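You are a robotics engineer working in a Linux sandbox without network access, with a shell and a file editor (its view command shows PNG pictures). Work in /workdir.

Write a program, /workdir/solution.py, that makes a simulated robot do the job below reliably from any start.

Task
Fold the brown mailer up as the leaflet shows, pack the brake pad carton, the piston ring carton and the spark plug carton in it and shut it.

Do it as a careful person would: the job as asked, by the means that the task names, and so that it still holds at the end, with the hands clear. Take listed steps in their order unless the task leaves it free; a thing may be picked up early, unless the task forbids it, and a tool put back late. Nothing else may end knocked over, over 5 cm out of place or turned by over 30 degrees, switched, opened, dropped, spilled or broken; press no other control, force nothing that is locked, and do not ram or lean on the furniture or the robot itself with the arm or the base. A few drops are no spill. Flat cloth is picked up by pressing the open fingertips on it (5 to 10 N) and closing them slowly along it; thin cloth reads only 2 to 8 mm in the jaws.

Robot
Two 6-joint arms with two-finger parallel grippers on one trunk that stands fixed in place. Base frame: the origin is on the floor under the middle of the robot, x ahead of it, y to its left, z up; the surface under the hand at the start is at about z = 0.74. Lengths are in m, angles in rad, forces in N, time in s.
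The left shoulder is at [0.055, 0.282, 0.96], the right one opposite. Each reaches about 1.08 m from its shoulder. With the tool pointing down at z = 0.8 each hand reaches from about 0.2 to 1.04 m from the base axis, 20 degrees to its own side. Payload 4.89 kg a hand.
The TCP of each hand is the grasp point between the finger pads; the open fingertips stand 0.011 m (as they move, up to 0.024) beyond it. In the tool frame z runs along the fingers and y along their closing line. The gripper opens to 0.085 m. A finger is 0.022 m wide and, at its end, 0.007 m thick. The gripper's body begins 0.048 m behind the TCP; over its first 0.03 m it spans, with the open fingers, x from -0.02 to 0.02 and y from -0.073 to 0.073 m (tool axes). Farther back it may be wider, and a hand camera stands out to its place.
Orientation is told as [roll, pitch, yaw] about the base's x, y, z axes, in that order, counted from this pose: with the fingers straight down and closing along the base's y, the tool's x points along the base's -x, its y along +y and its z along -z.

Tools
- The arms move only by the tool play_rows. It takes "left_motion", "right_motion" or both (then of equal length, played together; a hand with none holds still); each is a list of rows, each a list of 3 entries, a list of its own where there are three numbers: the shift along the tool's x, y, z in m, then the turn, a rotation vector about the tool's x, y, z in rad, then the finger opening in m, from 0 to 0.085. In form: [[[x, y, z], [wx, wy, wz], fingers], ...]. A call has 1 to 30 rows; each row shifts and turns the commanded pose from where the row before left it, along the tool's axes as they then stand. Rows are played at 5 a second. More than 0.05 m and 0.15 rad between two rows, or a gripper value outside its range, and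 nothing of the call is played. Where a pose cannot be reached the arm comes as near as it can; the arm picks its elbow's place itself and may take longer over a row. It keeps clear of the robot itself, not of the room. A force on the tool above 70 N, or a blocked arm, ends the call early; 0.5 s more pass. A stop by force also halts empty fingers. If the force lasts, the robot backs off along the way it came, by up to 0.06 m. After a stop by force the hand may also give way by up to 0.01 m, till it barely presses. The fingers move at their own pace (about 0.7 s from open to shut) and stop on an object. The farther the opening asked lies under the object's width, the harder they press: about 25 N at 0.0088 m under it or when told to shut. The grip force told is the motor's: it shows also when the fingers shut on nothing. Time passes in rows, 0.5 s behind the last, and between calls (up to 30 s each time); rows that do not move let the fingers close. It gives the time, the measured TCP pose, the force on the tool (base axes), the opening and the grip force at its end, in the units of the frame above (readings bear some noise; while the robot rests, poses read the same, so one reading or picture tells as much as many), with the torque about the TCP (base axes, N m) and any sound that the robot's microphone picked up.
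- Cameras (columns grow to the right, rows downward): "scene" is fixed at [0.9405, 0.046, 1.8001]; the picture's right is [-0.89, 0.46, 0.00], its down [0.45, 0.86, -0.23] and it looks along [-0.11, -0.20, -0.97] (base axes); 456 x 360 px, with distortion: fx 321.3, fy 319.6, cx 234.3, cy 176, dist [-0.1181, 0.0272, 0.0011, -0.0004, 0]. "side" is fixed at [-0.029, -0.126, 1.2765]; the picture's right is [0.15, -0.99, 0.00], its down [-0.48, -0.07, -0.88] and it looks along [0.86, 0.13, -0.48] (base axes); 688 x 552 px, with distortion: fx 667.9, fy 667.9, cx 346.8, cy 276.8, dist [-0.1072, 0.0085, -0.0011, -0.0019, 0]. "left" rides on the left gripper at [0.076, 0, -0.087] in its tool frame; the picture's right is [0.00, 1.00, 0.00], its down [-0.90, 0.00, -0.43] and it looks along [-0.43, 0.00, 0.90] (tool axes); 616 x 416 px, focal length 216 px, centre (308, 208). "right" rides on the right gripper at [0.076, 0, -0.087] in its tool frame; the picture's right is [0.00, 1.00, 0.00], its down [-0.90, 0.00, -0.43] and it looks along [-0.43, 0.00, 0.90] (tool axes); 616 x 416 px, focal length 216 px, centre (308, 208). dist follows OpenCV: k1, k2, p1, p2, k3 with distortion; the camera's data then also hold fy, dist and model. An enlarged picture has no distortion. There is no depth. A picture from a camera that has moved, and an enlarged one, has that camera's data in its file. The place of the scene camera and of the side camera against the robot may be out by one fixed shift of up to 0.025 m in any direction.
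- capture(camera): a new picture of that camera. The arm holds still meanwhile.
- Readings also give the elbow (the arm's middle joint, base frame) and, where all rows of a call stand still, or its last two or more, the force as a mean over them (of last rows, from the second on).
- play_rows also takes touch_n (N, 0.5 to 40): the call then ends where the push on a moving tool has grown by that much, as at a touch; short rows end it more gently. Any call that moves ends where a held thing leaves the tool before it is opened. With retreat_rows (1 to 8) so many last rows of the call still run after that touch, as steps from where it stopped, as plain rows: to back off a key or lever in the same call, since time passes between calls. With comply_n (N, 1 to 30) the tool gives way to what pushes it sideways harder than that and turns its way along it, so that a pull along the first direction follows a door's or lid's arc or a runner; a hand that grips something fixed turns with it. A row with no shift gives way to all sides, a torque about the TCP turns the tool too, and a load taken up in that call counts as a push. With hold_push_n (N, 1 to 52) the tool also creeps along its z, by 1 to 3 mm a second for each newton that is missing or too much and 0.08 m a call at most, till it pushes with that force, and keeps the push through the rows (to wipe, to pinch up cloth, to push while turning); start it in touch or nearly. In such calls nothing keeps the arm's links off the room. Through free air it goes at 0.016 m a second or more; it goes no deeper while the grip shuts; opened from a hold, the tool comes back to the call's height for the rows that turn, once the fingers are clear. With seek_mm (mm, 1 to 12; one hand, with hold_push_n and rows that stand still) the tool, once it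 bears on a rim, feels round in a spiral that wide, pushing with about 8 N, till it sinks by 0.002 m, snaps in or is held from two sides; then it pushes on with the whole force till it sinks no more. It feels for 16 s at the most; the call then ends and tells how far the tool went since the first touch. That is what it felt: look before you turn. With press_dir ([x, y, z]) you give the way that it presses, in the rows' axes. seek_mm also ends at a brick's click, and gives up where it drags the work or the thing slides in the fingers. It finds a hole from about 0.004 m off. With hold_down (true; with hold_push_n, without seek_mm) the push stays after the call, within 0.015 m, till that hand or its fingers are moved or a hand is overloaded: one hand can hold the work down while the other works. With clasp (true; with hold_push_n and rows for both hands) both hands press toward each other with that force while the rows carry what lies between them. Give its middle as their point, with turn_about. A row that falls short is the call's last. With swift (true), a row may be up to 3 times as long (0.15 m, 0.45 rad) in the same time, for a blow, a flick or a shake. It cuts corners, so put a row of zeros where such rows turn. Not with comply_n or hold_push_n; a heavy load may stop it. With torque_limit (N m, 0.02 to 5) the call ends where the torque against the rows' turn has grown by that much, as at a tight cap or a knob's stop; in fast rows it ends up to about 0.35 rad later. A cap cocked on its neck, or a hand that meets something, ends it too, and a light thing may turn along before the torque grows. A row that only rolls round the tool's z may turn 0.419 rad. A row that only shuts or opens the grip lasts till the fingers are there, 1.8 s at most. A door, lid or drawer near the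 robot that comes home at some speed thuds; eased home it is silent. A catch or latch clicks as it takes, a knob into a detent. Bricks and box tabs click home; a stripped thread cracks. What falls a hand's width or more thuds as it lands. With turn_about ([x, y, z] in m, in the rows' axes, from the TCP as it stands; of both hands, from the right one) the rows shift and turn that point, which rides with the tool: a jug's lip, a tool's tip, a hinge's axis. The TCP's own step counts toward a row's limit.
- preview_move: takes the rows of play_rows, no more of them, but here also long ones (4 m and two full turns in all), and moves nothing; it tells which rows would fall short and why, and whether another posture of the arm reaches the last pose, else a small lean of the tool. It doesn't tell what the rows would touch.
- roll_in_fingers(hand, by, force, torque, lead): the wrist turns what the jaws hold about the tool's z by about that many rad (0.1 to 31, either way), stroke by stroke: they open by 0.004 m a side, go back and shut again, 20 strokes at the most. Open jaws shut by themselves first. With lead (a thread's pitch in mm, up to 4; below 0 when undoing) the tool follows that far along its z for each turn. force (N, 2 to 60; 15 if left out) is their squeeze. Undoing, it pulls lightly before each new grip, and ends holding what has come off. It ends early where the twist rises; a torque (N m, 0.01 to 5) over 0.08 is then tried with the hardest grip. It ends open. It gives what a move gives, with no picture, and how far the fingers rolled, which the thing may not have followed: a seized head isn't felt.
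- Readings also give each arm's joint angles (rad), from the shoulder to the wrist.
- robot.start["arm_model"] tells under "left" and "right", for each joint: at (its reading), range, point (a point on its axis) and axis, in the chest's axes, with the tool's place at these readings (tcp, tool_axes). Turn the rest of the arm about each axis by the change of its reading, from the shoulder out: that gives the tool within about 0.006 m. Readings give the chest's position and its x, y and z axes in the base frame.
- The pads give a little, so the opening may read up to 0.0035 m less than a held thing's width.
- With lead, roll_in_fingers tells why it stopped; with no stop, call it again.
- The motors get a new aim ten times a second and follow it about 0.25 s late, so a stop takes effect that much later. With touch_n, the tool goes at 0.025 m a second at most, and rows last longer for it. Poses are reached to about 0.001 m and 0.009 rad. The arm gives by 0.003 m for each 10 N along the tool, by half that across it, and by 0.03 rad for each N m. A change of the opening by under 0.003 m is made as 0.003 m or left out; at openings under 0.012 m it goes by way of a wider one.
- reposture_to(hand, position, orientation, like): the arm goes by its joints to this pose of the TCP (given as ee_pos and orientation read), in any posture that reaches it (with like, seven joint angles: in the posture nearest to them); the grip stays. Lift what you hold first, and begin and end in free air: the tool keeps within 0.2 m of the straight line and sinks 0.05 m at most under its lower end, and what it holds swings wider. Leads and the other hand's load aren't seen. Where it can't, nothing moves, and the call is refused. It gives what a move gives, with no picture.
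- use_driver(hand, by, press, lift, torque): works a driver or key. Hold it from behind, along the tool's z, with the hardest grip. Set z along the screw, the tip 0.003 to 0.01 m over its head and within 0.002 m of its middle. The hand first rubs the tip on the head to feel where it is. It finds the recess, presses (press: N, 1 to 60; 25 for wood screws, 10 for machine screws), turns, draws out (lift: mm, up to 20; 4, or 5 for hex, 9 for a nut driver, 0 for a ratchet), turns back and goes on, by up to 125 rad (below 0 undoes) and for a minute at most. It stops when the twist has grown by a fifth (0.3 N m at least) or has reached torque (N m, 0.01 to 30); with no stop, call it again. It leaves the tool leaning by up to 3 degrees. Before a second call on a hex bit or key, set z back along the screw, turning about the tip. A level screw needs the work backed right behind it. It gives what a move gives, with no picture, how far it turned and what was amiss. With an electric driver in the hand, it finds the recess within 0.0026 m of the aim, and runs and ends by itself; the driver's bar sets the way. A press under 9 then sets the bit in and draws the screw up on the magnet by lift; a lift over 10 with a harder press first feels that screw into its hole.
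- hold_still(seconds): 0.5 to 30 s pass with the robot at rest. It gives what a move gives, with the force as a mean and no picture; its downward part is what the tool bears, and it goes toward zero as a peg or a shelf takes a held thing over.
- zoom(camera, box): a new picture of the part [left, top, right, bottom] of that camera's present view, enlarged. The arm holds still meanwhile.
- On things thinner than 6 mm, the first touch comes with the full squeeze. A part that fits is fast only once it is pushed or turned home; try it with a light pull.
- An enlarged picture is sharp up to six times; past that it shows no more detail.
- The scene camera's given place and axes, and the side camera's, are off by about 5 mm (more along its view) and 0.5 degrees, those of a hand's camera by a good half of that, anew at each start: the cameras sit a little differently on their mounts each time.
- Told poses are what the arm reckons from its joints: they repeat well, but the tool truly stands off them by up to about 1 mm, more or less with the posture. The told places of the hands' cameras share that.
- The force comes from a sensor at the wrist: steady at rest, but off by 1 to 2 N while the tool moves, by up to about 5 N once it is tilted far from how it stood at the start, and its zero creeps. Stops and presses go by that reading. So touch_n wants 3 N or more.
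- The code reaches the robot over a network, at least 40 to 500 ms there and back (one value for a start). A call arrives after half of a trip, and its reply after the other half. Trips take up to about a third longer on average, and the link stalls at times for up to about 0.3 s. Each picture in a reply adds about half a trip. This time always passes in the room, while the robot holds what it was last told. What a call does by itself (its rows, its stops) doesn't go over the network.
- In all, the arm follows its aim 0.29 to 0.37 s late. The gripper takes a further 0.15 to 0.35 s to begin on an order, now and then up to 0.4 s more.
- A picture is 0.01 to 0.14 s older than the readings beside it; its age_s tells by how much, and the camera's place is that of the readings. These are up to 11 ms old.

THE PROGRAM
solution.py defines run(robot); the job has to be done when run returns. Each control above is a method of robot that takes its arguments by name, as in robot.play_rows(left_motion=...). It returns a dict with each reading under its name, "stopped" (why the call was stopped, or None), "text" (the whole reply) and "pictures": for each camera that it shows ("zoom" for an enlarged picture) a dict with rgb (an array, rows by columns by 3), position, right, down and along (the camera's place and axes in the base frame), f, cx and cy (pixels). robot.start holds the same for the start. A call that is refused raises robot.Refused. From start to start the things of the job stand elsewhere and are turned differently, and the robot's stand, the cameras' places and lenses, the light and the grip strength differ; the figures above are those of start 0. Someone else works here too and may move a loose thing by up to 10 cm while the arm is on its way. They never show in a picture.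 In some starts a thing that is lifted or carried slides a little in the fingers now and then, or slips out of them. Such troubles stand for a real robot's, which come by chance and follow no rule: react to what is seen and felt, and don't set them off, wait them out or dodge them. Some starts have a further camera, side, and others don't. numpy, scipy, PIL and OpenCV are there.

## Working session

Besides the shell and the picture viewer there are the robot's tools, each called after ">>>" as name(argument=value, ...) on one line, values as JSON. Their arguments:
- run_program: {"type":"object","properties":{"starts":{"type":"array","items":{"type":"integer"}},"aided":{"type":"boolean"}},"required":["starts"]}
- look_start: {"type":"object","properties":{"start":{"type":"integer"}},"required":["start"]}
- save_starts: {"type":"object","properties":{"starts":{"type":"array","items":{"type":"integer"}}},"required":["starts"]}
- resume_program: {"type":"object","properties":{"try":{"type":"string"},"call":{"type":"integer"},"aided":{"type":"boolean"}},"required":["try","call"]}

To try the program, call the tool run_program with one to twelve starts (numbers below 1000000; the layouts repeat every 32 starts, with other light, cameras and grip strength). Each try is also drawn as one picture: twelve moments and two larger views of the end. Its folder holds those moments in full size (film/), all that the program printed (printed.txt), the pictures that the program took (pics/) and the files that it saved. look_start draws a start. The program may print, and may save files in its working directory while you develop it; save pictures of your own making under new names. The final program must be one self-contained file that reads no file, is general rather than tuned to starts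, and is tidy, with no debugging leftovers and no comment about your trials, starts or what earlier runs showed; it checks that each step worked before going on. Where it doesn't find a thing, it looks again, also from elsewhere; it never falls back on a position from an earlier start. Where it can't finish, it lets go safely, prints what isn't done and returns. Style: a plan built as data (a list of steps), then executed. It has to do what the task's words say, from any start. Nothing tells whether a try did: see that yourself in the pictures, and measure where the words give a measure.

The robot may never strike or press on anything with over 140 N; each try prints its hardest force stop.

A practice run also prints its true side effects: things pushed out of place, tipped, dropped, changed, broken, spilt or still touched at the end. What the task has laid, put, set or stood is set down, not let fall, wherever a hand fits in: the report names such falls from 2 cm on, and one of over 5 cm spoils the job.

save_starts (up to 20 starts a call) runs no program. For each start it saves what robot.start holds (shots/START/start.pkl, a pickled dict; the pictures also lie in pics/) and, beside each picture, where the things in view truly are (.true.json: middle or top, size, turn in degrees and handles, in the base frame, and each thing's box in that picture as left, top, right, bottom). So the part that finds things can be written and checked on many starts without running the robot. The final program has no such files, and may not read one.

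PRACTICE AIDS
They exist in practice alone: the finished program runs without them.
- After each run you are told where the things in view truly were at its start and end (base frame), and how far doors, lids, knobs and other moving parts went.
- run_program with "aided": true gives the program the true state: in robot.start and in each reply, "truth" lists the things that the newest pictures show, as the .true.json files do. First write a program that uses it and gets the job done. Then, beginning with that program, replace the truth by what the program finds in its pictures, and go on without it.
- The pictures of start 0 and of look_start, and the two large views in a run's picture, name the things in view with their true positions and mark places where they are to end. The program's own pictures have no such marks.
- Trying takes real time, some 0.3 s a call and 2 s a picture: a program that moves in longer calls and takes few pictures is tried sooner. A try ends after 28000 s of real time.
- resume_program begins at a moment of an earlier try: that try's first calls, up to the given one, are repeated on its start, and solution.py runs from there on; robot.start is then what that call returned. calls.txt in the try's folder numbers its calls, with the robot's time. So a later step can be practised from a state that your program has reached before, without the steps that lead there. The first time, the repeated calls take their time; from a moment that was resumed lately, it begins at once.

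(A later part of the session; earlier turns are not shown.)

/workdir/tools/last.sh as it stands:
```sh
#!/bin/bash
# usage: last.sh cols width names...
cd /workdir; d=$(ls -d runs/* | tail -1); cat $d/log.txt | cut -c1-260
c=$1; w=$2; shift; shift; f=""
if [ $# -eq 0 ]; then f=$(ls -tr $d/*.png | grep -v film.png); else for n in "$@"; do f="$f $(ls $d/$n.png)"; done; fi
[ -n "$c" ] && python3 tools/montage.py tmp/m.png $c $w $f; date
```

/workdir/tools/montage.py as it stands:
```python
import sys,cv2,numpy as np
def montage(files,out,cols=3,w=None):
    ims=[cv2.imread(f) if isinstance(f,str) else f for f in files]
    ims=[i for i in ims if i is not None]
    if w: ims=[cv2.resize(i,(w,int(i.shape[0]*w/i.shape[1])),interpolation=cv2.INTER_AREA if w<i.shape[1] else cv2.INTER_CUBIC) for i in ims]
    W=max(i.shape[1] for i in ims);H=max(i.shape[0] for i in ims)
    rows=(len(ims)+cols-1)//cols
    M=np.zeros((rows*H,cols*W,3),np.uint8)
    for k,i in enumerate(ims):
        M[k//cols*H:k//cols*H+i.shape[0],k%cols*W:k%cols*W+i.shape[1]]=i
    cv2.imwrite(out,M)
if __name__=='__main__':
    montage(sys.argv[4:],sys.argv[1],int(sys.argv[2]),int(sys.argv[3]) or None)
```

```bash
cd /workdir && cat dev/e10.py && cat dev/lib.py && cat dev/s2.py
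```

```text
def run(robot):
    g=Rig(robot); g.frame_truth()
    for n,c,y in(('brake pad carton',[.471,.099,.751],166),('piston ring carton',[.753,.129,.749],156),('spark plug carton',[.861,-.26,.752],-55)): g.T.setdefault(n,dict(centre=c,yaw=y))
    g.go(left=pose([-240,0,150],-90),right=pose([240,0,150],-90)); g.go(left=pose([-240,200,150],-90))
    carry(g,'left','piston ring carton',56,18,10,-27,lean=15); away(g,'left')
    carry(g,'right','spark plug carton',24,24,12,44)
    P=lambda x,z:pose([x,3,z],-90,(0,0),0)
    g.go(right=[P(16,50),None,P(16,15),None]); g.go(right=[P(-14,15),P(39,15),P(20,15),P(20,80)],v=10)
    away(g,'right'); g.look('scene','a',(0,0,30),150)
    for n in('piston ring carton','spark plug carton'): print(g.M.T@(np.array(g.T[n]['centre'])*1000-g.o),wrap(g.T[n]['yaw']-g.yaw))
    carry(g,'left','brake pad carton',52,22,10,13); away(g,'left')
    g.look('scene','b',(0,0,30),150);  g.look('side','c',(0,0,60),200)
    for n in('piston ring carton','spark plug carton'): print(g.M.T@(np.array(g.T[n]['centre'])*1000-g.o),wrap(g.T[n]['yaw']-g.yaw))
import numpy as np, json, cv2, pickle
from scipy.spatial.transform import Rotation as Rot
np.set_printoptions(precision=1, suppress=True, linewidth=200)
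def print(*a):
    open('log.txt','a').write(' '.join(str(x) for x in a)+'\n')
R0=np.diag([-1.,1,-1])
H=('left','right')
BASE={'left':np.array([60,420.]),'right':np.array([60,-420.])}
def sin(a): return np.sin(np.radians(a))
def cos(a): return np.cos(np.radians(a))
def wrap(a): return (a+180)%360-180
def rz(a): return Rot.from_euler('z',a,degrees=True).as_matrix()
def unit(v): v=np.array(v,float); return v/np.linalg.norm(v)
def tipoff(g):
    return float(np.interp(g,[0,10,20,30,40,50,60,70,80,85],[24.3,24.2,23.7,22.9,21.7,20.1,18.1,15.7,12.7,11]))
def axes(az,lx,ly):
    return Rot.from_rotvec(np.radians([-ly,lx,0])).as_matrix()@rz(az-180)@R0
def pose(p,az,lean=(0,0),gap=0,at=(0,0,0)):
    return np.r_[np.array(p,float)-axes(az,*lean)@np.array(at,float),az,lean,gap]
def rot(ax,a): return Rot.from_euler(ax,a,degrees=True).as_matrix()
def att(R):
    b=-R[:,2]; l=b[:2]/max(np.hypot(*b[:2]),1e-9)*np.degrees(np.arctan2(np.hypot(*b[:2]),b[2]))
    x=Rot.from_rotvec(np.radians([l[1],-l[0],0])).apply(R[:,0])
    return np.degrees(np.arctan2(x[1],x[0])),l
def corners(q):
    R=axes(*q[3:6]); return q[:3]+np.array([R@np.array([x,sy*(q[6]/2+y),0]) for x in(-11,11) for sy in(-1,1) for y in(0,6.5)])
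def low(p,az,lean=(0,0),gap=0):
    q=pose(p,az,lean,gap); q[2]+=p[2]-corners(q)[:,2].min(); return q
def up(q,dz): q=q.copy(); q[2]+=dz; return q
def atz(q,z): q=q.copy(); q[2]=z; return q
def sh(q,d): q=q.copy(); q[:3]+=d; return q
def gp(q,g): q=q.copy(); q[6]=g; return q
SHORT={'front wall':'F','back wall':'B','lid':'Lid','tuck flap':'T','left front ear':'LFE','right front ear':'RFE','left back ear':'LBE','right back ear':'RBE',
 'left outer wall':'LO','left wall top':'LT','left inner wall':'LI','right outer wall':'RO','right wall top':'RT','right inner wall':'RI','left lid wing':'LW','right lid wing':'RW'}
class Rig:
    def __init__(s,robot):
        s.r=robot; s.last=robot.start; s.cmd={}; s.g={}
        s.T={}
        for h in H:
            s.cmd[h]=s.meas(h); s.g[h]=min(85,s.last[h+'_finger_gap']*1000)
            if s.g[h]<5: s.g[h]=0
        s.o=np.array([0,0,740.]); s.M=np.eye(3); s.n=0; s.yaw=0
        s.upd(s.last)
    def upd(s,r):
        s.fresh={t['name'].replace('brown mailer ',''):t for t in r.get('truth',[])}
        s.T.update(s.fresh)
    def frame_truth(s):
        m=s.T['brown mailer']; s.frame(m['centre'][0]*1000,m['centre'][1]*1000,m['yaw'])
    def frame(s,x,y,yaw): s.o=np.array([x,y,740.]); s.M=rz(yaw); s.yaw=yaw; print('frame',x,y,yaw)
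    def meas(s,h):
        return np.array(s.last[h+'_ee_pos'])*1000, Rot.from_euler('xyz',s.last[h+'_orientation']).as_matrix()@R0
    def unwrap(s,h,q):
        d=BASE[h]-(s.o+s.M@q[:3]-266*s.M@axes(*q[3:6])[:,2])[:2]; mid=np.degrees(np.arctan2(-d[1],-d[0]))+180-s.yaw
        q=np.array(q,float); q[3]=mid+wrap(q[3]-mid); return q
    def at(s,h,cmd=True):
        p,R=s.cmd[h] if cmd else s.meas(h)
        g=s.g[h] if cmd else s.last[h+'_finger_gap']*1000
        p=s.M.T@(p+R[:,2]*tipoff(g)-s.o); R=s.M.T@R; b=-R[:,2]
        l=b[:2]/max(np.hypot(*b[:2]),1e-9)*np.degrees(np.arctan2(np.hypot(*b[:2]),b[2]))
        x=Rot.from_rotvec(np.radians([l[1],-l[0],0])).apply(R[:,0])
        return s.unwrap(h,np.r_[p,np.degrees(np.arctan2(x[1],x[0])),l,g])
    def force(s,h): return s.M.T@np.array(s.last[h+'_contact_force'])
    def sync(s,*W):
        for h in W: s.cmd[h]=s.meas(h)
    def go(s,left=None,right=None,v=42,w=8.3,quiet=False,**kw):
        W={h:(x if isinstance(x,list) else [x]) for h,x in zip(H,(left,right)) if x is not None}
        n=max(len(x) for x in W.values())
        seq={h:[] for h in W}
        cur={h:s.at(h) for h in W}
        for i in range(n):
            nxt={}; k=1
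            vi=v[i] if isinstance(v,list) else v
            for h in W:
                a=cur[h]; b=nxt[h]=s.unwrap(h,W[h][i]) if i<len(W[h]) and W[h][i] is not None else a
                m=(a+b)/2; e=(b-a)*1e-3
                ang=max(np.degrees(Rot.from_matrix(axes(*x[3:6]).T@axes(*(x+e)[3:6])).magnitude())*1e3 for x in(a,m,b))
                k=max(k,int(np.ceil(np.linalg.norm(b[:3]-a[:3])/vi-1e-6)),int(np.ceil(ang/w-1e-6)),int(np.ceil((np.linalg.norm(b[:3]-a[:3])+abs(tipoff(a[6])-tipoff(b[6]))+.43*ang)/49.5)))
            for h in W:
                a,b=cur[h],nxt[h]
                for j in range(1,k+1):
                    q=a+(b-a)*j/k; R=s.M@axes(*q[3:6])
                    seq[h].append((s.o+s.M@q[:3]-R[:,2]*tipoff(q[6]),R,b[6]))
            cur=nxt
        N=len(next(iter(seq.values())))
        i=-30
        while i+30<N:
            i+=30
            args={}; st={h:s.cmd[h] for h in W}
            for h in W:
                p,R=s.cmd[h]; rows=[]
                for q,Q,g in seq[h][i:i+30]:
                    d=R.T@(q-p); w_=Rot.from_matrix(R.T@Q).as_rotvec(); d*=min(1,49.9/(np.linalg.norm(d)+1e-9)); w_*=min(1,.1499/(np.linalg.norm(w_)+1e-9))
                    rows.append([list(d/1000),list(w_),float(g)/1000]); p,R=p+R@d,R@Rot.from_rotvec(w_).as_matrix()
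                s.cmd[h]=(p,R); s.g[h]=g; args[h+'_motion']=rows
            s.last=r=s.r.play_rows(**args,**kw); s.n+=1; s.upd(r)
            extra=[l for l in r['text'].split('\n') if not any(l.startswith(x) for x in('time','left_','right_','chest','left joints','right joints','stops so far','hardest press'))]
            if extra: print('   >>',[e[:140] for e in extra])
            if r['stopped'] or 'hold_push_n' in kw or 'comply_n' in kw:
                for h in W:
                    m=s.meas(h)
                    if r['stopped']:
                        P=[st[h]]+[q[:2] for q in seq[h][i:i+30]]; best=None
                        for a,b in zip(P,P[1:]):
                            d=b[0]-a[0]; t=np.clip((m[0]-a[0])@d/max(d@d,1e-9),0,1); q=a[0]+t*d
                            Q=a[1]@Rot.from_rotvec(Rot.from_matrix(a[1].T@b[1]).as_rotvec()*t).as_matrix()
                            e=np.linalg.norm(q-m[0])+50*Rot.from_matrix(Q.T@m[1]).magnitude()
                            if best is None or e<best[0]: best=(e,q,Q)
                        s.cmd[h]=best[1:] if best[0]<3 else m
                    else: s.cmd[h]=m
            if r['stopped'] and 'left the tool' in r['text']:
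                import re; i+=int(re.search(r'row (\d+)',r['text']+' row 30').group(1))-31; s.sync(*W); continue
            if r['stopped']: break
        if not quiet or r['stopped']: s.say(tuple(W))
        if r['stopped'] and 'touch_n' not in kw and 'left the tool' not in r['text'] or 'out of reach' in r['text']: s.look('side','fail',(0,0,50),250); raise RuntimeError('stop')
        return r
    def mv(s,h,path,**kw): return s.go(**{h:path},**kw)
    def say(s,W=H):
        f=lambda v,k=1:','.join(f'{x:.{k}f}' for x in v)
        o=[]
        for h in W:
            m=s.at(h,False); e=(m-s.at(h))[:3]
            o.append(f"{h[0].upper()} {f(m[:2],0)},{m[2]:.1f} F {f(s.force(h),0)} g{m[6]:.0f}"+(' ERR'+f(e,0) if np.linalg.norm(e)>2.5 else ''))
        print(f"#{s.n} t{s.last['time']:.0f}",*o,'|',s.angles())
    def angles(s,all=False):
        P=s.__dict__.setdefault('P',{}); o=[]
        for n in SHORT:
            if n in s.fresh and (abs(s.fresh[n]['now']-P.get(n,0))>=1.5 or all and abs(s.fresh[n]['now'])>=1):
                P[n]=s.fresh[n]['now']; o.append(f"{SHORT[n]}={P[n]:.0f}")
        if 'brown mailer' in s.fresh:
            m=s.fresh['brown mailer']; d=s.M.T@(np.array(m['centre'])*1000-s.o)
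            t=f"@({d[0]:.0f},{d[1]:.0f},{d[2]:.0f}) {wrap(m['yaw']-s.yaw):.0f}"+(f" tilt{m['tilt']}" if m['tilt'] else '')
            if t!=P.get('m'): o.append(t); P['m']=t
        return ' '.join(o)
    def pic(s,cam,name,box=None):
        r=s.r.zoom(camera=cam,box=[int(b) for b in box]) if box is not None else s.r.capture(camera=cam)
        s.n+=1; s.upd(r); p=list(r['pictures'].values())[0]
        cv2.imwrite(name+'.png',p['rgb'][:,:,::-1]); pickle.dump({**p,'truth':dict(s.T)},open(name+'.pkl','wb')); print('  pic',name,s.angles()); return p
    def look(s,cam,name,at=(0,30,40),rad=200):
        c=CAMS[cam]; d=(s.o+s.M@np.array(at,float))/1000-c['position']; z=d@c['along']
        u,v=c['cx']+c['f']*(d@c['right'])/z,c['cy']+c['f']*(d@c['down'])/z; k=c['f']*rad/1000/z
        Hh,Ww=c['shape']
        return s.pic(cam,name,[max(0,u-k),max(0,v-k*.78),min(Ww,u+k),min(Hh,v+k*.78)])
    def hold(s,h,n=15):
        return s.go(**{h:[None]*6},hold_push_n=n,hold_down=True,press_dir=list(s.cmd[h][1].T@[0,0,-1]))
    def free(s,h,dz=20):
        s.mv(h,[up(s.at(h),dz),None],v=10,quiet=True); s.sync(h)
    def wait(s,t):
        s.last=s.r.hold_still(seconds=t); s.n+=1; s.upd(s.last); s.say()
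    def ang(s,n): return s.T.get(n,{'now':99})['now']
def table(rows):
    K=np.array(rows,float)
    return lambda a:[np.interp(a,K[:,0],K[:,i]) for i in range(1,K.shape[1])]
def Wlid(a):
    X,r,az,lx,ly=table([[22,-107,125,180,-55,0],[45,-107,120,165,-55,8],[65,-100,110,135,-55,22],[85,-75,100,105,-52,18],[110,-60,90,90,-45,5],[140,-60,85,90,-38,0]])(a)
    return pose([X,59+r*cos(a),r*sin(a)],az,(lx,ly),0,[-11,0,0])
def back_wall(g,edge):
    def Hd(y,z): return pose([0,y,z],-90,(0,-38 if y<-50 else -58),85,[11,0,0])
    W=Wlid; y=edge-28
    g.go(left=[sh(W(22),[-40,0,30]),sh(W(22),[-36,0,0])],right=[Hd(y,50),Hd(y,6)])
    g.go(right=[Hd(y,-11),None],v=3)
    g.go(left=W(22),v=15)
    g.go(right=[Hd(y,-1),Hd(y,25),Hd(-18,25),Hd(-18,5)],v=[2,15,40,6])
    g.hold('right',22)
    g.go(left=[W(a) for a in (33,45,55,65,75,85)]+[None],v=15)
    g.go(left=[W(a) for a in (97,110,120,130,139)]+[None],v=15)
    g.go(left=[W(a) for a in (125,110,97,85,75,65)]+[sh(W(60),[-80,0,20])],v=25)
    g.free('right')
def front_wall(g):
    X=55
    def W(y,z,lean=45): return pose([X,y,z],-90,(0,-lean),0,[-11,0,0])
    hold=low([-42,5,5],-90,(0,0),70)
    g.go(left=[pose([-230,40,110],180,(-20,0),70),pose([-170,-20,110],-135,(-10,0),70),up(hold,70),hold],right=[sh(g.at('right'),[30,-120,10]),W(-130,-8),W(-100,-8)])
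    g.hold('left',25)
    def fl(a): return W(-59-43*cos(a)-1.5*sin(a),1.5+43*sin(a)-1.5*cos(a))
    g.go(right=[fl(x) for x in (0,15,30,45)]+[None,None],v=8)
    g.go(right=[fl(x) for x in (60,75,90,105,120,130,143)]+[None,None],v=12)
    g.go(right=[fl(x) for x in (120,100,80,60)]+[W(-110,90,30)],v=25)
def Wear(s,f,th,al,back=0):
    d,w,off=40,24,12+back
    u=np.array([0,f*cos(al),sin(al)]); e=np.array([s,0,0.]); n=np.array([0,-f*sin(al),cos(al)])
    p=np.array([95*s,59*f,1.5])+u*w+(e*cos(th)+n*sin(th))*d-(n*cos(th)-e*sin(th))*off
    lx,ly=table([[0,28,10],[60,30,-10],[100,25,-22],[150,12,-22]])(th) if f>0 else (10,(al-90)*.6)
    return pose(p,90-90*s,(lx*s,ly),0)
def ears(g,s,aB=72,aF=72,top=155):
    h=H[s>0]
    B=lambda th,b=0:Wear(s,1,th,aB,b); F=lambda th,b=0:Wear(s,-1,th,aF,b)
    g.mv(h,[atz(g.at(h),95),pose([190*s,-40,95],90-90*s,(20*s,0),0),sh(B(0,16),[45*s,0,25]),B(0,16)])
    g.mv(h,[B(t) for t in (0,15,30,45,60,75,90,105,120,135,top)]+[None])
    g.mv(h,[B(t) for t in (135,110,85)]+[up(B(70),50),up(F(0,16),65),F(0,16)])
    g.mv(h,[F(t) for t in (0,15,30,45,60,75,90,105,120,135,top)]+[None])
    g.mv(h,[F(t) for t in (135,115)]+[up(F(100),55)])
def Gfront(al,z=0,gap=0,X=55):
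    return pose([X,-59-14*cos(al),1.5+14*sin(al)+z],0,(0,al-90),gap)
def grip_front(g):
    g.go(right=[sh(Gfront(72,70,50),[0,-28,0]),sh(Gfront(72,0,50),[0,-3,0])])
    g.go(right=[Gfront(72),None,None,None]); assert g.last['right_finger_gap']>.001 or 'Fake' in str(g.r)
    g.free('left')
def Wside(s,x,z,lean,gap,y=0):
    return pose([s*x,y,z],-90,(s*lean,0),gap,[0,s*gap/2,0])
def flap(s,a,y=0): return Wside(s,98.3+96*cos(a)+8*sin(a),1.5+96*sin(a)-8*cos(a),50,0,y)
ROLL=[(106,97,50,55),(92,97,46,55),(76,91,42,55),(64,76,38,55),(57,58,34,54),(59,42,22,45),(64,30,10,37),(74,20,0,27),(84,16,0,17)]
def side_wall(g,s):
    h=H[s>0]
    g.mv(h,[flap(s,a) for a in (28,40,52,64,76,88)]+[None],v=20)
    for i,k in enumerate(ROLL):
        g.mv(h,[Wside(s,*k),None],v=10)
        if i in(4,6): g.look('side',f'r{s}_{i}',(70*s,0,50),130)
        if g.force(h)[2]>30: return
    g.mv(h,[pose([95*s,0,15],-90,(0,0),0)]+[None]*3,v=10)
    g.look('side',f'r{s}_e',(70*s,0,50),130); print(g.angles(True))
def turned(q,ax,a,c):
    Q=rot(ax,a); az,l=att(Q@axes(*q[3:6])); return np.r_[c+Q@(q[:3]-c),az,l,q[6]]
def ear_press(g):
    P=lambda z,gap:pose([103,0,z],0,(0,0),gap)
    g.go(right=[P(85,85),P(62,85)])
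    g.go(right=[None]*6,hold_push_n=7)
    for gaps in((80,75,70,65,60),(55,50,45,40),(35,30,26,26)):
        z=g.at('right')[2]
        g.go(right=[P(z-1.2*(i+1),x) for i,x in enumerate(gaps) for _ in(0,1)],hold_push_n=8)
    g.hold('right',14)
def U(s,gap,z,out=100.,y=0): return pose([s*(out-gap/2),y,z],-90,(0,0),gap)
def seat(g,s,n=20):
    h=H[s>0]; P=lambda z,gap=0:pose([s*93,0,z],-90,(0,0),gap)
    g.mv(h,[P(75,30),P(75),None,P(62)])
    r=g.mv(h,[P(48)],touch_n=n,v=4); print({k:v for k,v in r.items() if k not in('truth','text','pictures') and 'left_' not in k and 'right_' not in k})
    g.mv(h,[P(70),None])
def roll(g,s):
    h=H[s>0]
    g.mv(h,[Wside(s,*k) for k in ROLL[:5]]+[None],v=10)
    g.mv(h,[Wside(s,*k) for k in[(59,43,22,45),(62,36,10,39)]]+[None],v=10)
    g.mv(h,[U(s,30,35),None,None,U(s,40,30),U(s,40,12),None],v=10)
    g.mv(h,[U(s,30,12),U(s,22,13),U(s,15,14),None],v=10)
    g.mv(h,[gp(U(s,10,14),0),None])
    g.mv(h,[gp(U(s,10,14),30),None])
def ear_press(g):
    P=lambda x,z,gap:pose([x,0,z],0,(0,0),gap)
    g.go(right=[P(99,85,85),P(99,62,85)])
    T=table([[26,93,34],[42,95,40],[62,98,45.5],[85,99,54]])
    g.go(right=[P(99,54,85),None]+[P(*T(k),k) for k in (74,62,52,42,32)]+[None],v=12)
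    g.hold('right',12)
def roll(g,s):
    h=H[s>0]
    g.mv(h,[Wside(s,*k) for k in ROLL[:5]]+[None],v=10)
    g.mv(h,[Wside(s,*k) for k in[(59,43,22,45),(62,36,10,39)]]+[None],v=10)
    g.mv(h,[U(s,30,35),None,None,U(s,40,30),U(s,40,13),None],v=10)
    g.mv(h,[U(s,30,13),U(s,22,14),U(s,15,16),None],v=10)
    g.mv(h,[gp(U(s,10,16),0),None])
    g.mv(h,[gp(U(s,10,2),0),None],v=3)
    g.mv(h,[gp(U(s,10,9),25),None])
def RL(s,ph,r,lean,gap): return Wside(s,98.3-r*sin(ph)+3*cos(ph),54.5+r*cos(ph)+3*sin(ph),lean,gap)
def EP(x,z,gap): return pose([x,0,z],0,(0,0),gap)
def ear_press(g):
    g.go(right=[EP(99,85,85),EP(99,62,85)])
    g.go(right=[EP(*k) for k in[(99,55,85),(98,51,70),(97,48,58),(96,45.5,46),(94,42,28)]]+[None],v=12)
    g.go(right=[EP(94,37,28),None])
def roll(g,s):
    h=H[s>0]
    g.mv(h,[RL(s,*k) for k in[(-8,40,50,55),(10,40,46,55),(35,41,42,55),(55,44,38,57)]]+[None],v=10)
    if s<0: g.go(right=[EP(94,43,28),None])
    g.mv(h,[RL(s,*k) for k in[(80,47,34,60),(95,49,28,58),(110,49,22,53),(125,49,12,45)]]+[U(s,38,20),U(s,30,14),None],v=10)
    z=g.at(h,False)[2]+1.5
    g.mv(h,[U(s,22,z),U(s,15,z+.5),gp(U(s,10,z+1),0),None,None],v=10)
    g.mv(h,[U(s,30,z+1,110),None,None])
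    P=lambda z,gap=0:pose([s*91,0,z],-90,(0,0),gap)
    g.mv(h,[up(g.at(h),55),P(70),None,P(60)])
    g.mv(h,[P(46),None],v=4)
    g.mv(h,[P(70),None])
def carry(g,h,name,w,Ht,depth,X,Y=3,turn=0,lean=0):
    t=g.T[name]; p=g.M.T@(np.array(t['centre'])*1000-g.o); a=wrap(t['yaw']-g.yaw)
    step=90 if 'piston' in name else 180
    az=(a+90+step/2)%step-step/2-90+turn; print(name,p,az)
    L=lambda az:(lean*cos(az),lean*sin(az))
    G=lambda z,gap:pose([p[0],p[1],z],az,L(az),gap); P=lambda z,gap:pose([X,Y,z],-90,L(-90),gap); z=Ht-depth; o=min(85,w+24)
    g.mv(h,[G(130,o),G(45,o),None,None]); f0=g.force(h)
    g.mv(h,[G(z,o),None]); g.mv(h,[G(z+tipoff(w-12)-tipoff(w),w-12),None,None]); k=tipoff(w-12)-tipoff(w)
    g.mv(h,[G(110,w-12),None,None]); print('weight',g.force(h)-f0)
    s=1 if h=='right' else -1
    g.mv(h,[pose([s*230,min(p[1],60),110],-90,L(-90),w-12),pose([s*200,-15,100],-90,L(-90),w-12),sh(P(90,w-12),[0,-12,0]),P(z+k+12,w-12),None])
    g.mv(h,[P(z+k+3,w-12),None],v=4)
    g.mv(h,[P(z+2.5,w+4),None,None]); g.mv(h,[P(80,w+4)],v=20)
    print(g.M.T@(np.array(g.T[name]['centre'])*1000-g.o),wrap(g.T[name]['yaw']-g.yaw))
def away(g,h):
    s=1 if h=='right' else -1
    g.mv(h,[atz(sh(g.at(h),[0,-15,0]),110),pose([s*240,-15,130],-90,(0,0),g.g[h])])
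```

>>> resume_program(try="037_start4", call=80, aided=true)

```text
start 4: the program ran to its end; ended at 265 s after 34 calls; force stops 0; side effects: none; picture: runs/038_start4/film.png
truly, at the start (base frame, m): brown mailer middle [0.633, -0.188, 0.741], turned -47.0 degrees; brake pad carton middle [0.471, 0.099, 0.751], turned 166.0 degrees; brown mailer inside top [0.636, -0.185, 0.743], turned -47.0 degrees; piston ring carton middle [0.753, 0.129, 0.749], turned 156.0 degrees; spark plug carton middle [0.861, -0.26, 0.752], turned -55.0 degrees; brown mailer left back ear middle [0.611, -0.043, 0.741], turned to 0.0 degrees (shut 90.0, open 0.0); brown mailer left inner wall middle [0.507, -0.054, 0.741], turned to 0.0 degrees (shut 90.0, open 0.0); brown mailer left lid wing middle [0.684, 0.007, 0.741], turned to 0.0 degrees (shut 90.0, open 0.0); brown mailer front wall middle [0.571, -0.247, 0.741], turned to 0.0 degrees (shut 90.0, open 0.0); brown mailer left wall top middle [0.527, -0.076, 0.741], turned to 0.0 degrees (shut 90.0, open 0.0); brown mailer left outer wall middle [0.547, -0.097, 0.741], turned to -0.0 degrees (shut 90.0, open 0.0); brown mailer right front ear middle [0.655, -0.334, 0.741], turned to -0.0 degrees (shut 90.0, open 0.0); brown mailer left front ear middle [0.489, -0.158, 0.741], turned to -0.0 degrees (shut 90.0, open 0.0); brown mailer right outer wall middle [0.719, -0.279, 0.741], turned to -0.0 degrees (shut 90.0, open 0.0); brown mailer right wall top middle [0.74, -0.301, 0.741], turned to 0.0 degrees (shut 90.0, open 0.0); brown mailer lid middle [0.756, -0.072, 0.741], turned to -0.0 degrees (shut 90.0, open 0.0)
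truly, at the end (base frame, m): brown mailer middle [0.587, -0.199, 0.741], turned -46.0 degrees; brake pad carton middle [0.599, -0.205, 0.754], turned -136.0 degrees; brown mailer inside top [0.59, -0.196, 0.743], turned -46.0 degrees; piston ring carton middle [0.555, -0.163, 0.752], turned 134.0 degrees; spark plug carton middle [0.635, -0.244, 0.755], turned -137.0 degrees; brown mailer left lid wing middle [0.556, -0.082, 0.854], turned to 8.9 degrees (shut 90.0, open 0.0); brown mailer right lid wing middle [0.705, -0.233, 0.854], turned to -0.7 degrees (shut 90.0, open 0.0); brown mailer left wall top middle [0.521, -0.13, 0.795], turned to 89.5 degrees (shut 90.0, open 0.0); brown mailer right wall top middle [0.653, -0.268, 0.794], turned to 94.3 degrees (shut 90.0, open 0.0); brown mailer left outer wall middle [0.519, -0.128, 0.768], turned to 89.5 degrees (shut 90.0, open 0.0); brown mailer right outer wall middle [0.655, -0.27, 0.768], turned to 89.5 degrees (shut 90.0, open 0.0); brown mailer left front ear middle [0.497, -0.154, 0.767], turned to 89.5 degrees (shut 90.0, open 0.0); brown mailer left inner wall middle [0.524, -0.133, 0.769], turned to 89.8 degrees (shut 90.0, open 0.0); brown mailer right front ear middle [0.629, -0.291, 0.767], turned to 89.5 degrees (shut 90.0, open 0.0); brown mailer right inner wall middle [0.65, -0.265, 0.768], turned to 84.9 degrees (shut 90.0, open 0.0); brown mailer left back ear middle [0.545, -0.107, 0.767], turned to 89.5 degrees (shut 90.0, open 0.0)
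truly, parts that move: brown mailer left back ear turns from 90 (shut) to 0 (open) degrees: 0 at the start, 0 to 89.5 on the way, 89.5 at the end; brown mailer left inner wall turns from 90 (shut) to 0 (open) degrees: 0 at the start, 0 to 90 on the way, 89.8 at the end; brown mailer left lid wing turns from 90 (shut) to 0 (open) degrees: 0 at the start, 0 to 8.9 on the way, 8.9 at the end; brown mailer front wall turns from 90 (shut) to 0 (open) degrees: 0 at the start, 0 to 89.2 on the way, 89.2 at the end; brown mailer left wall top turns from 90 (shut) to 0 (open) degrees: 0 at the start, 0 to 90.9 on the way, 89.5 at the end; brown mailer left outer wall turns from 90 (shut) to 0 (open) degrees: -0 at the start, -0 to 90.5 on the way, 89.5 at the end; brown mailer right front ear turns from 90 (shut) to 0 (open) degrees: -0 at the start, -0 to 90.1 on the way, 89.5 at the end; brown mailer left front ear turns from 90 (shut) to 0 (open) degrees: -0 at the start, -0 to 90 on the way, 89.5 at the end
```

```bash
cd /workdir && tools/last.sh 3 400; cat tools/design.py; cat dev/card.py
```

```text
frame 587.0 -199.0 -46.0
#1 t192 L -241,0,150.3 F -0,0,1 g0 R 240,0,150.3 F 1,-0,-0 g0 | LFE=90 RFE=90 RBE=90 LO=90 LT=90 LI=90 RO=90 RT=95 RI=85 LW=9 @(0,0,2) 0
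#2 t194 L -241,200,149.8 F -0,-1,1 g0 | 
piston ring carton [-120.6  347.3    9. ] -68.0
#3 t198 L -121,347,44.1 F 0,0,1 g80 | F=89 B=89
#4 t199 L -121,347,7.4 F 1,-0,1 g80 | 
#5 t200 L -120,347,11.6 F 0,-0,0 g55 | 
#6 t202 L -121,347,111.2 F -0,0,0 g55 | 
weight [-0.5 -0.1 -0.5]
#7 t207 L -27,2,24.3 F 0,0,1 g55 | 
#8 t209 L -27,2,15.0 F 0,0,1 g55 | 
#9 t210 L -27,2,11.1 F 0,0,1 g60 | 
#10 t212 L -27,3,80.7 F 0,-1,1 g60 | 
[-27.6   3.1  12. ] -180.0
#11 t215 L -241,-16,130.4 F -0,-0,1 g60 | 
spark plug carton [234.2 154.7  12. ] -9.0
#12 t219 R 234,156,45.3 F 1,0,1 g48 | 
#13 t220 R 234,155,12.6 F 1,-0,1 g48 | 
#14 t222 R 234,155,13.8 F 1,-0,0 g24 | 
#15 t224 R 234,155,111.2 F 1,-1,-0 g24 | 
weight [ 0.5 -0.6 -1.2]
#16 t228 R 43,3,26.5 F 1,-1,0 g24 | 
#17 t230 R 44,3,17.5 F 0,-0,0 g24 | 
#18 t232 R 44,3,15.3 F -0,-0,1 g28 | @(0,0,1) 0
#19 t234 R 43,3,80.9 F 1,-0,0 g28 | 
[43.8  2.2 15. ] -90.0
#20 t236 R 16,3,16.3 F 0,-0,1 g0 | 
#21 t240 R 19,3,81.0 F 0,-1,-0 g0 | 
#22 t243 R 240,-15,130.8 F 0,0,-0 g0 | 
  pic a 
[-45.3   2.   12. ] -180.0
[60.8  2.5 15. ] -91.0
brake pad carton [-294.9  123.6   11. ] -148.0
#24 t246 L -295,123,45.4 F 0,-0,1 g76 | 
#25 t248 L -295,123,12.7 F -0,-0,1 g76 | 
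#26 t250 L -296,123,16.1 F -1,-0,0 g52 | 
#27 t252 L -295,123,112.2 F -0,-0,-1 g52 | 
weight [-0.6  0.3 -2.4]
#28 t256 L 13,2,28.4 F 0,0,-0 g52 ERR0,-1,2 | 
#29 t258 L 13,2,21.5 F -1,-2,5 g52 ERR-0,-1,5 | 
#30 t260 L 14,2,21.2 F 0,0,12 g57 ERR1,-1,7 | 
#31 t261 L 13,2,80.6 F -1,-0,0 g56 | 
[12.7  4.5 14. ] -90.0
#32 t264 L -240,-15,130.8 F 0,0,1 g56 | 
  pic b 
  pic c 
[-48.1   2.   12. ] -180.0
[65.7  3.3 15. ] -91.0
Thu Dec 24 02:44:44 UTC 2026
import sys; sys.path[:0]=['/workdir/tools']
import builtins
exec(open('/workdir/dev/lib.py').read()); exec(open('/workdir/dev/card.py').read()); print=builtins.print
import fake
def gpts(q):
    G=fake.grip(q[6]).copy(); G[:,2]-=tipoff(round(q[6]/5)*5); return q[:3]+G@axes(*q[3:6]).T,-G[:,2]
def pdist(P,n,F):
    R,t=F[n]; L=(P-t)@R; poly=np.array(PANELS[n][3]); c=poly.mean(0); d=np.full(len(P),-1e9)
    for a,b in zip(poly,np.roll(poly,-1,0)):
        e=unit([b[1]-a[1],a[0]-b[0]]); e*=np.sign(e@(a-c)); d=np.maximum(d,(L[:,:2]-a)@e)
    return np.hypot(np.maximum(d,0),L[:,2])-1.5
def clear(q,A,lim=8):
    P,h=gpts(q); _,F=folded(A); o=[]
    for n in PANELS:
        d=pdist(P,n,F)
        for m in(h<12,h>=12):
            i=np.argmin(np.where(m,d,1e9))
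            if d[i]<lim: o.append(f'{n}:{d[i]:.0f}@h{h[i]:.0f}')
    return ' '.join(o)+f' zmin {P[:,2].min():.0f}'
def arm(h,q,U=550,V=276,yaw=-45):
    o=np.array([(U+V)*.7071,(V-U)*.7071,740]); M=rz(yaw); R=M@axes(*q[3:6]); p=o+M@q[:3]-R[:,2]*tipoff(q[6])
    m,q7,c=fake.ik(h,p,R); C=fake.capp(c)
    return f'reach {m:.0f} q7 {q7:.0f} Vmax {(C@[.7071,.7071,0,1]).max()-V:.0f} low {(C[:,2]-C[:,3]).min()-740:.0f}'
def hands(ql,qr,U=550,V=276,yaw=-45):
    from scipy.spatial import cKDTree
    o=np.array([(U+V)*.7071,(V-U)*.7071,740]); M=rz(yaw); G={};C={}
    for h,q in zip(H,(ql,qr)):
        R=M@axes(*q[3:6]); p=o+M@q[:3]-R[:,2]*tipoff(q[6]); C[h]=fake.capp(fake.ik(h,p,R)[2]); G[h]=p+fake.grip(q[6])@R.T
    d=cKDTree(G['left']).query(G['right'])[0].min()
    for a,b in(H,H[::-1]): d=min(d,(cKDTree(G[a]).query(C[b][:,:3])[0]-C[b][:,3]).min())
    return min(d,(np.linalg.norm(C['left'][:,None,:3]-C['right'][None,:,:3],axis=2)-C['left'][:,None,3]-C['right'][None,:,3]).min())
def _panels():
    def sym(pts): return pts+[(-x,y) for x,y in pts[::-1]]
    P={'floor':(None,(0,0),(1,0),sym([(98.3,-59),(98.3,59)])),
       'F':('floor',(0,-59),(-1,0),sym([(95,-59),(95,-113)])),
       'B':('floor',(0,59),(1,0),sym([(95,59),(95,112)])),
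       'Lid':('B',(0,112),(1,0),sym([(87,112),(87,226.4)])),
       'T':('Lid',(0,226.4),(1,0),sym([(81.5,226.4),(81.5,255),(75.6,269.1),(61.5,275)]))}
    for s,n in((-1,'L'),(1,'R')):
        m=lambda pts,f=1:[(s*x,f*y) for x,y in pts]
        ear=[(95,62.5),(146,63),(150,67),(150,95),(124,109.5),(95,111.5)]
        P[n+'FE']=('F',(95*s,0),(0,-s),m(ear,-1)); P[n+'BE']=('B',(95*s,0),(0,-s),m(ear))
        P[n+'O']=('floor',(98.3*s,0),(0,-s),m([(98.3,-61),(151.3,-61),(151.3,61),(98.3,61)]))
        P[n+'T']=(n+'O',(151.3*s,0),(0,-s),m([(151.3,-57),(158.1,-57),(158.1,57),(151.3,57)]))
        P[n+'I']=(n+'T',(158.1*s,0),(0,-s),m([(158.1,-57),(210,-54),(210,54),(158.1,57)]))
        P[n+'W']=('Lid',(87*s,0),(0,-s),m([(87,114),(100,118),(112,130),(122,146),(131,163),(131,205.5),(87,221)]))
    return P
PANELS=_panels()
def folded(A):
    F={None:(np.eye(3),np.array([0,0,1.5]))}; out={}
    for n,(par,h,ax,poly) in PANELS.items():
        R,t=F[par]; Q=Rot.from_rotvec(np.radians(A.get(n,0))*np.r_[ax,0]).as_matrix(); h=np.r_[h,0]
        F[n]=(R@Q,t+R@(h-Q@h)); out[n]=np.c_[np.array(poly),np.zeros(len(poly))]@F[n][0].T+F[n][1]
    return out,F
```

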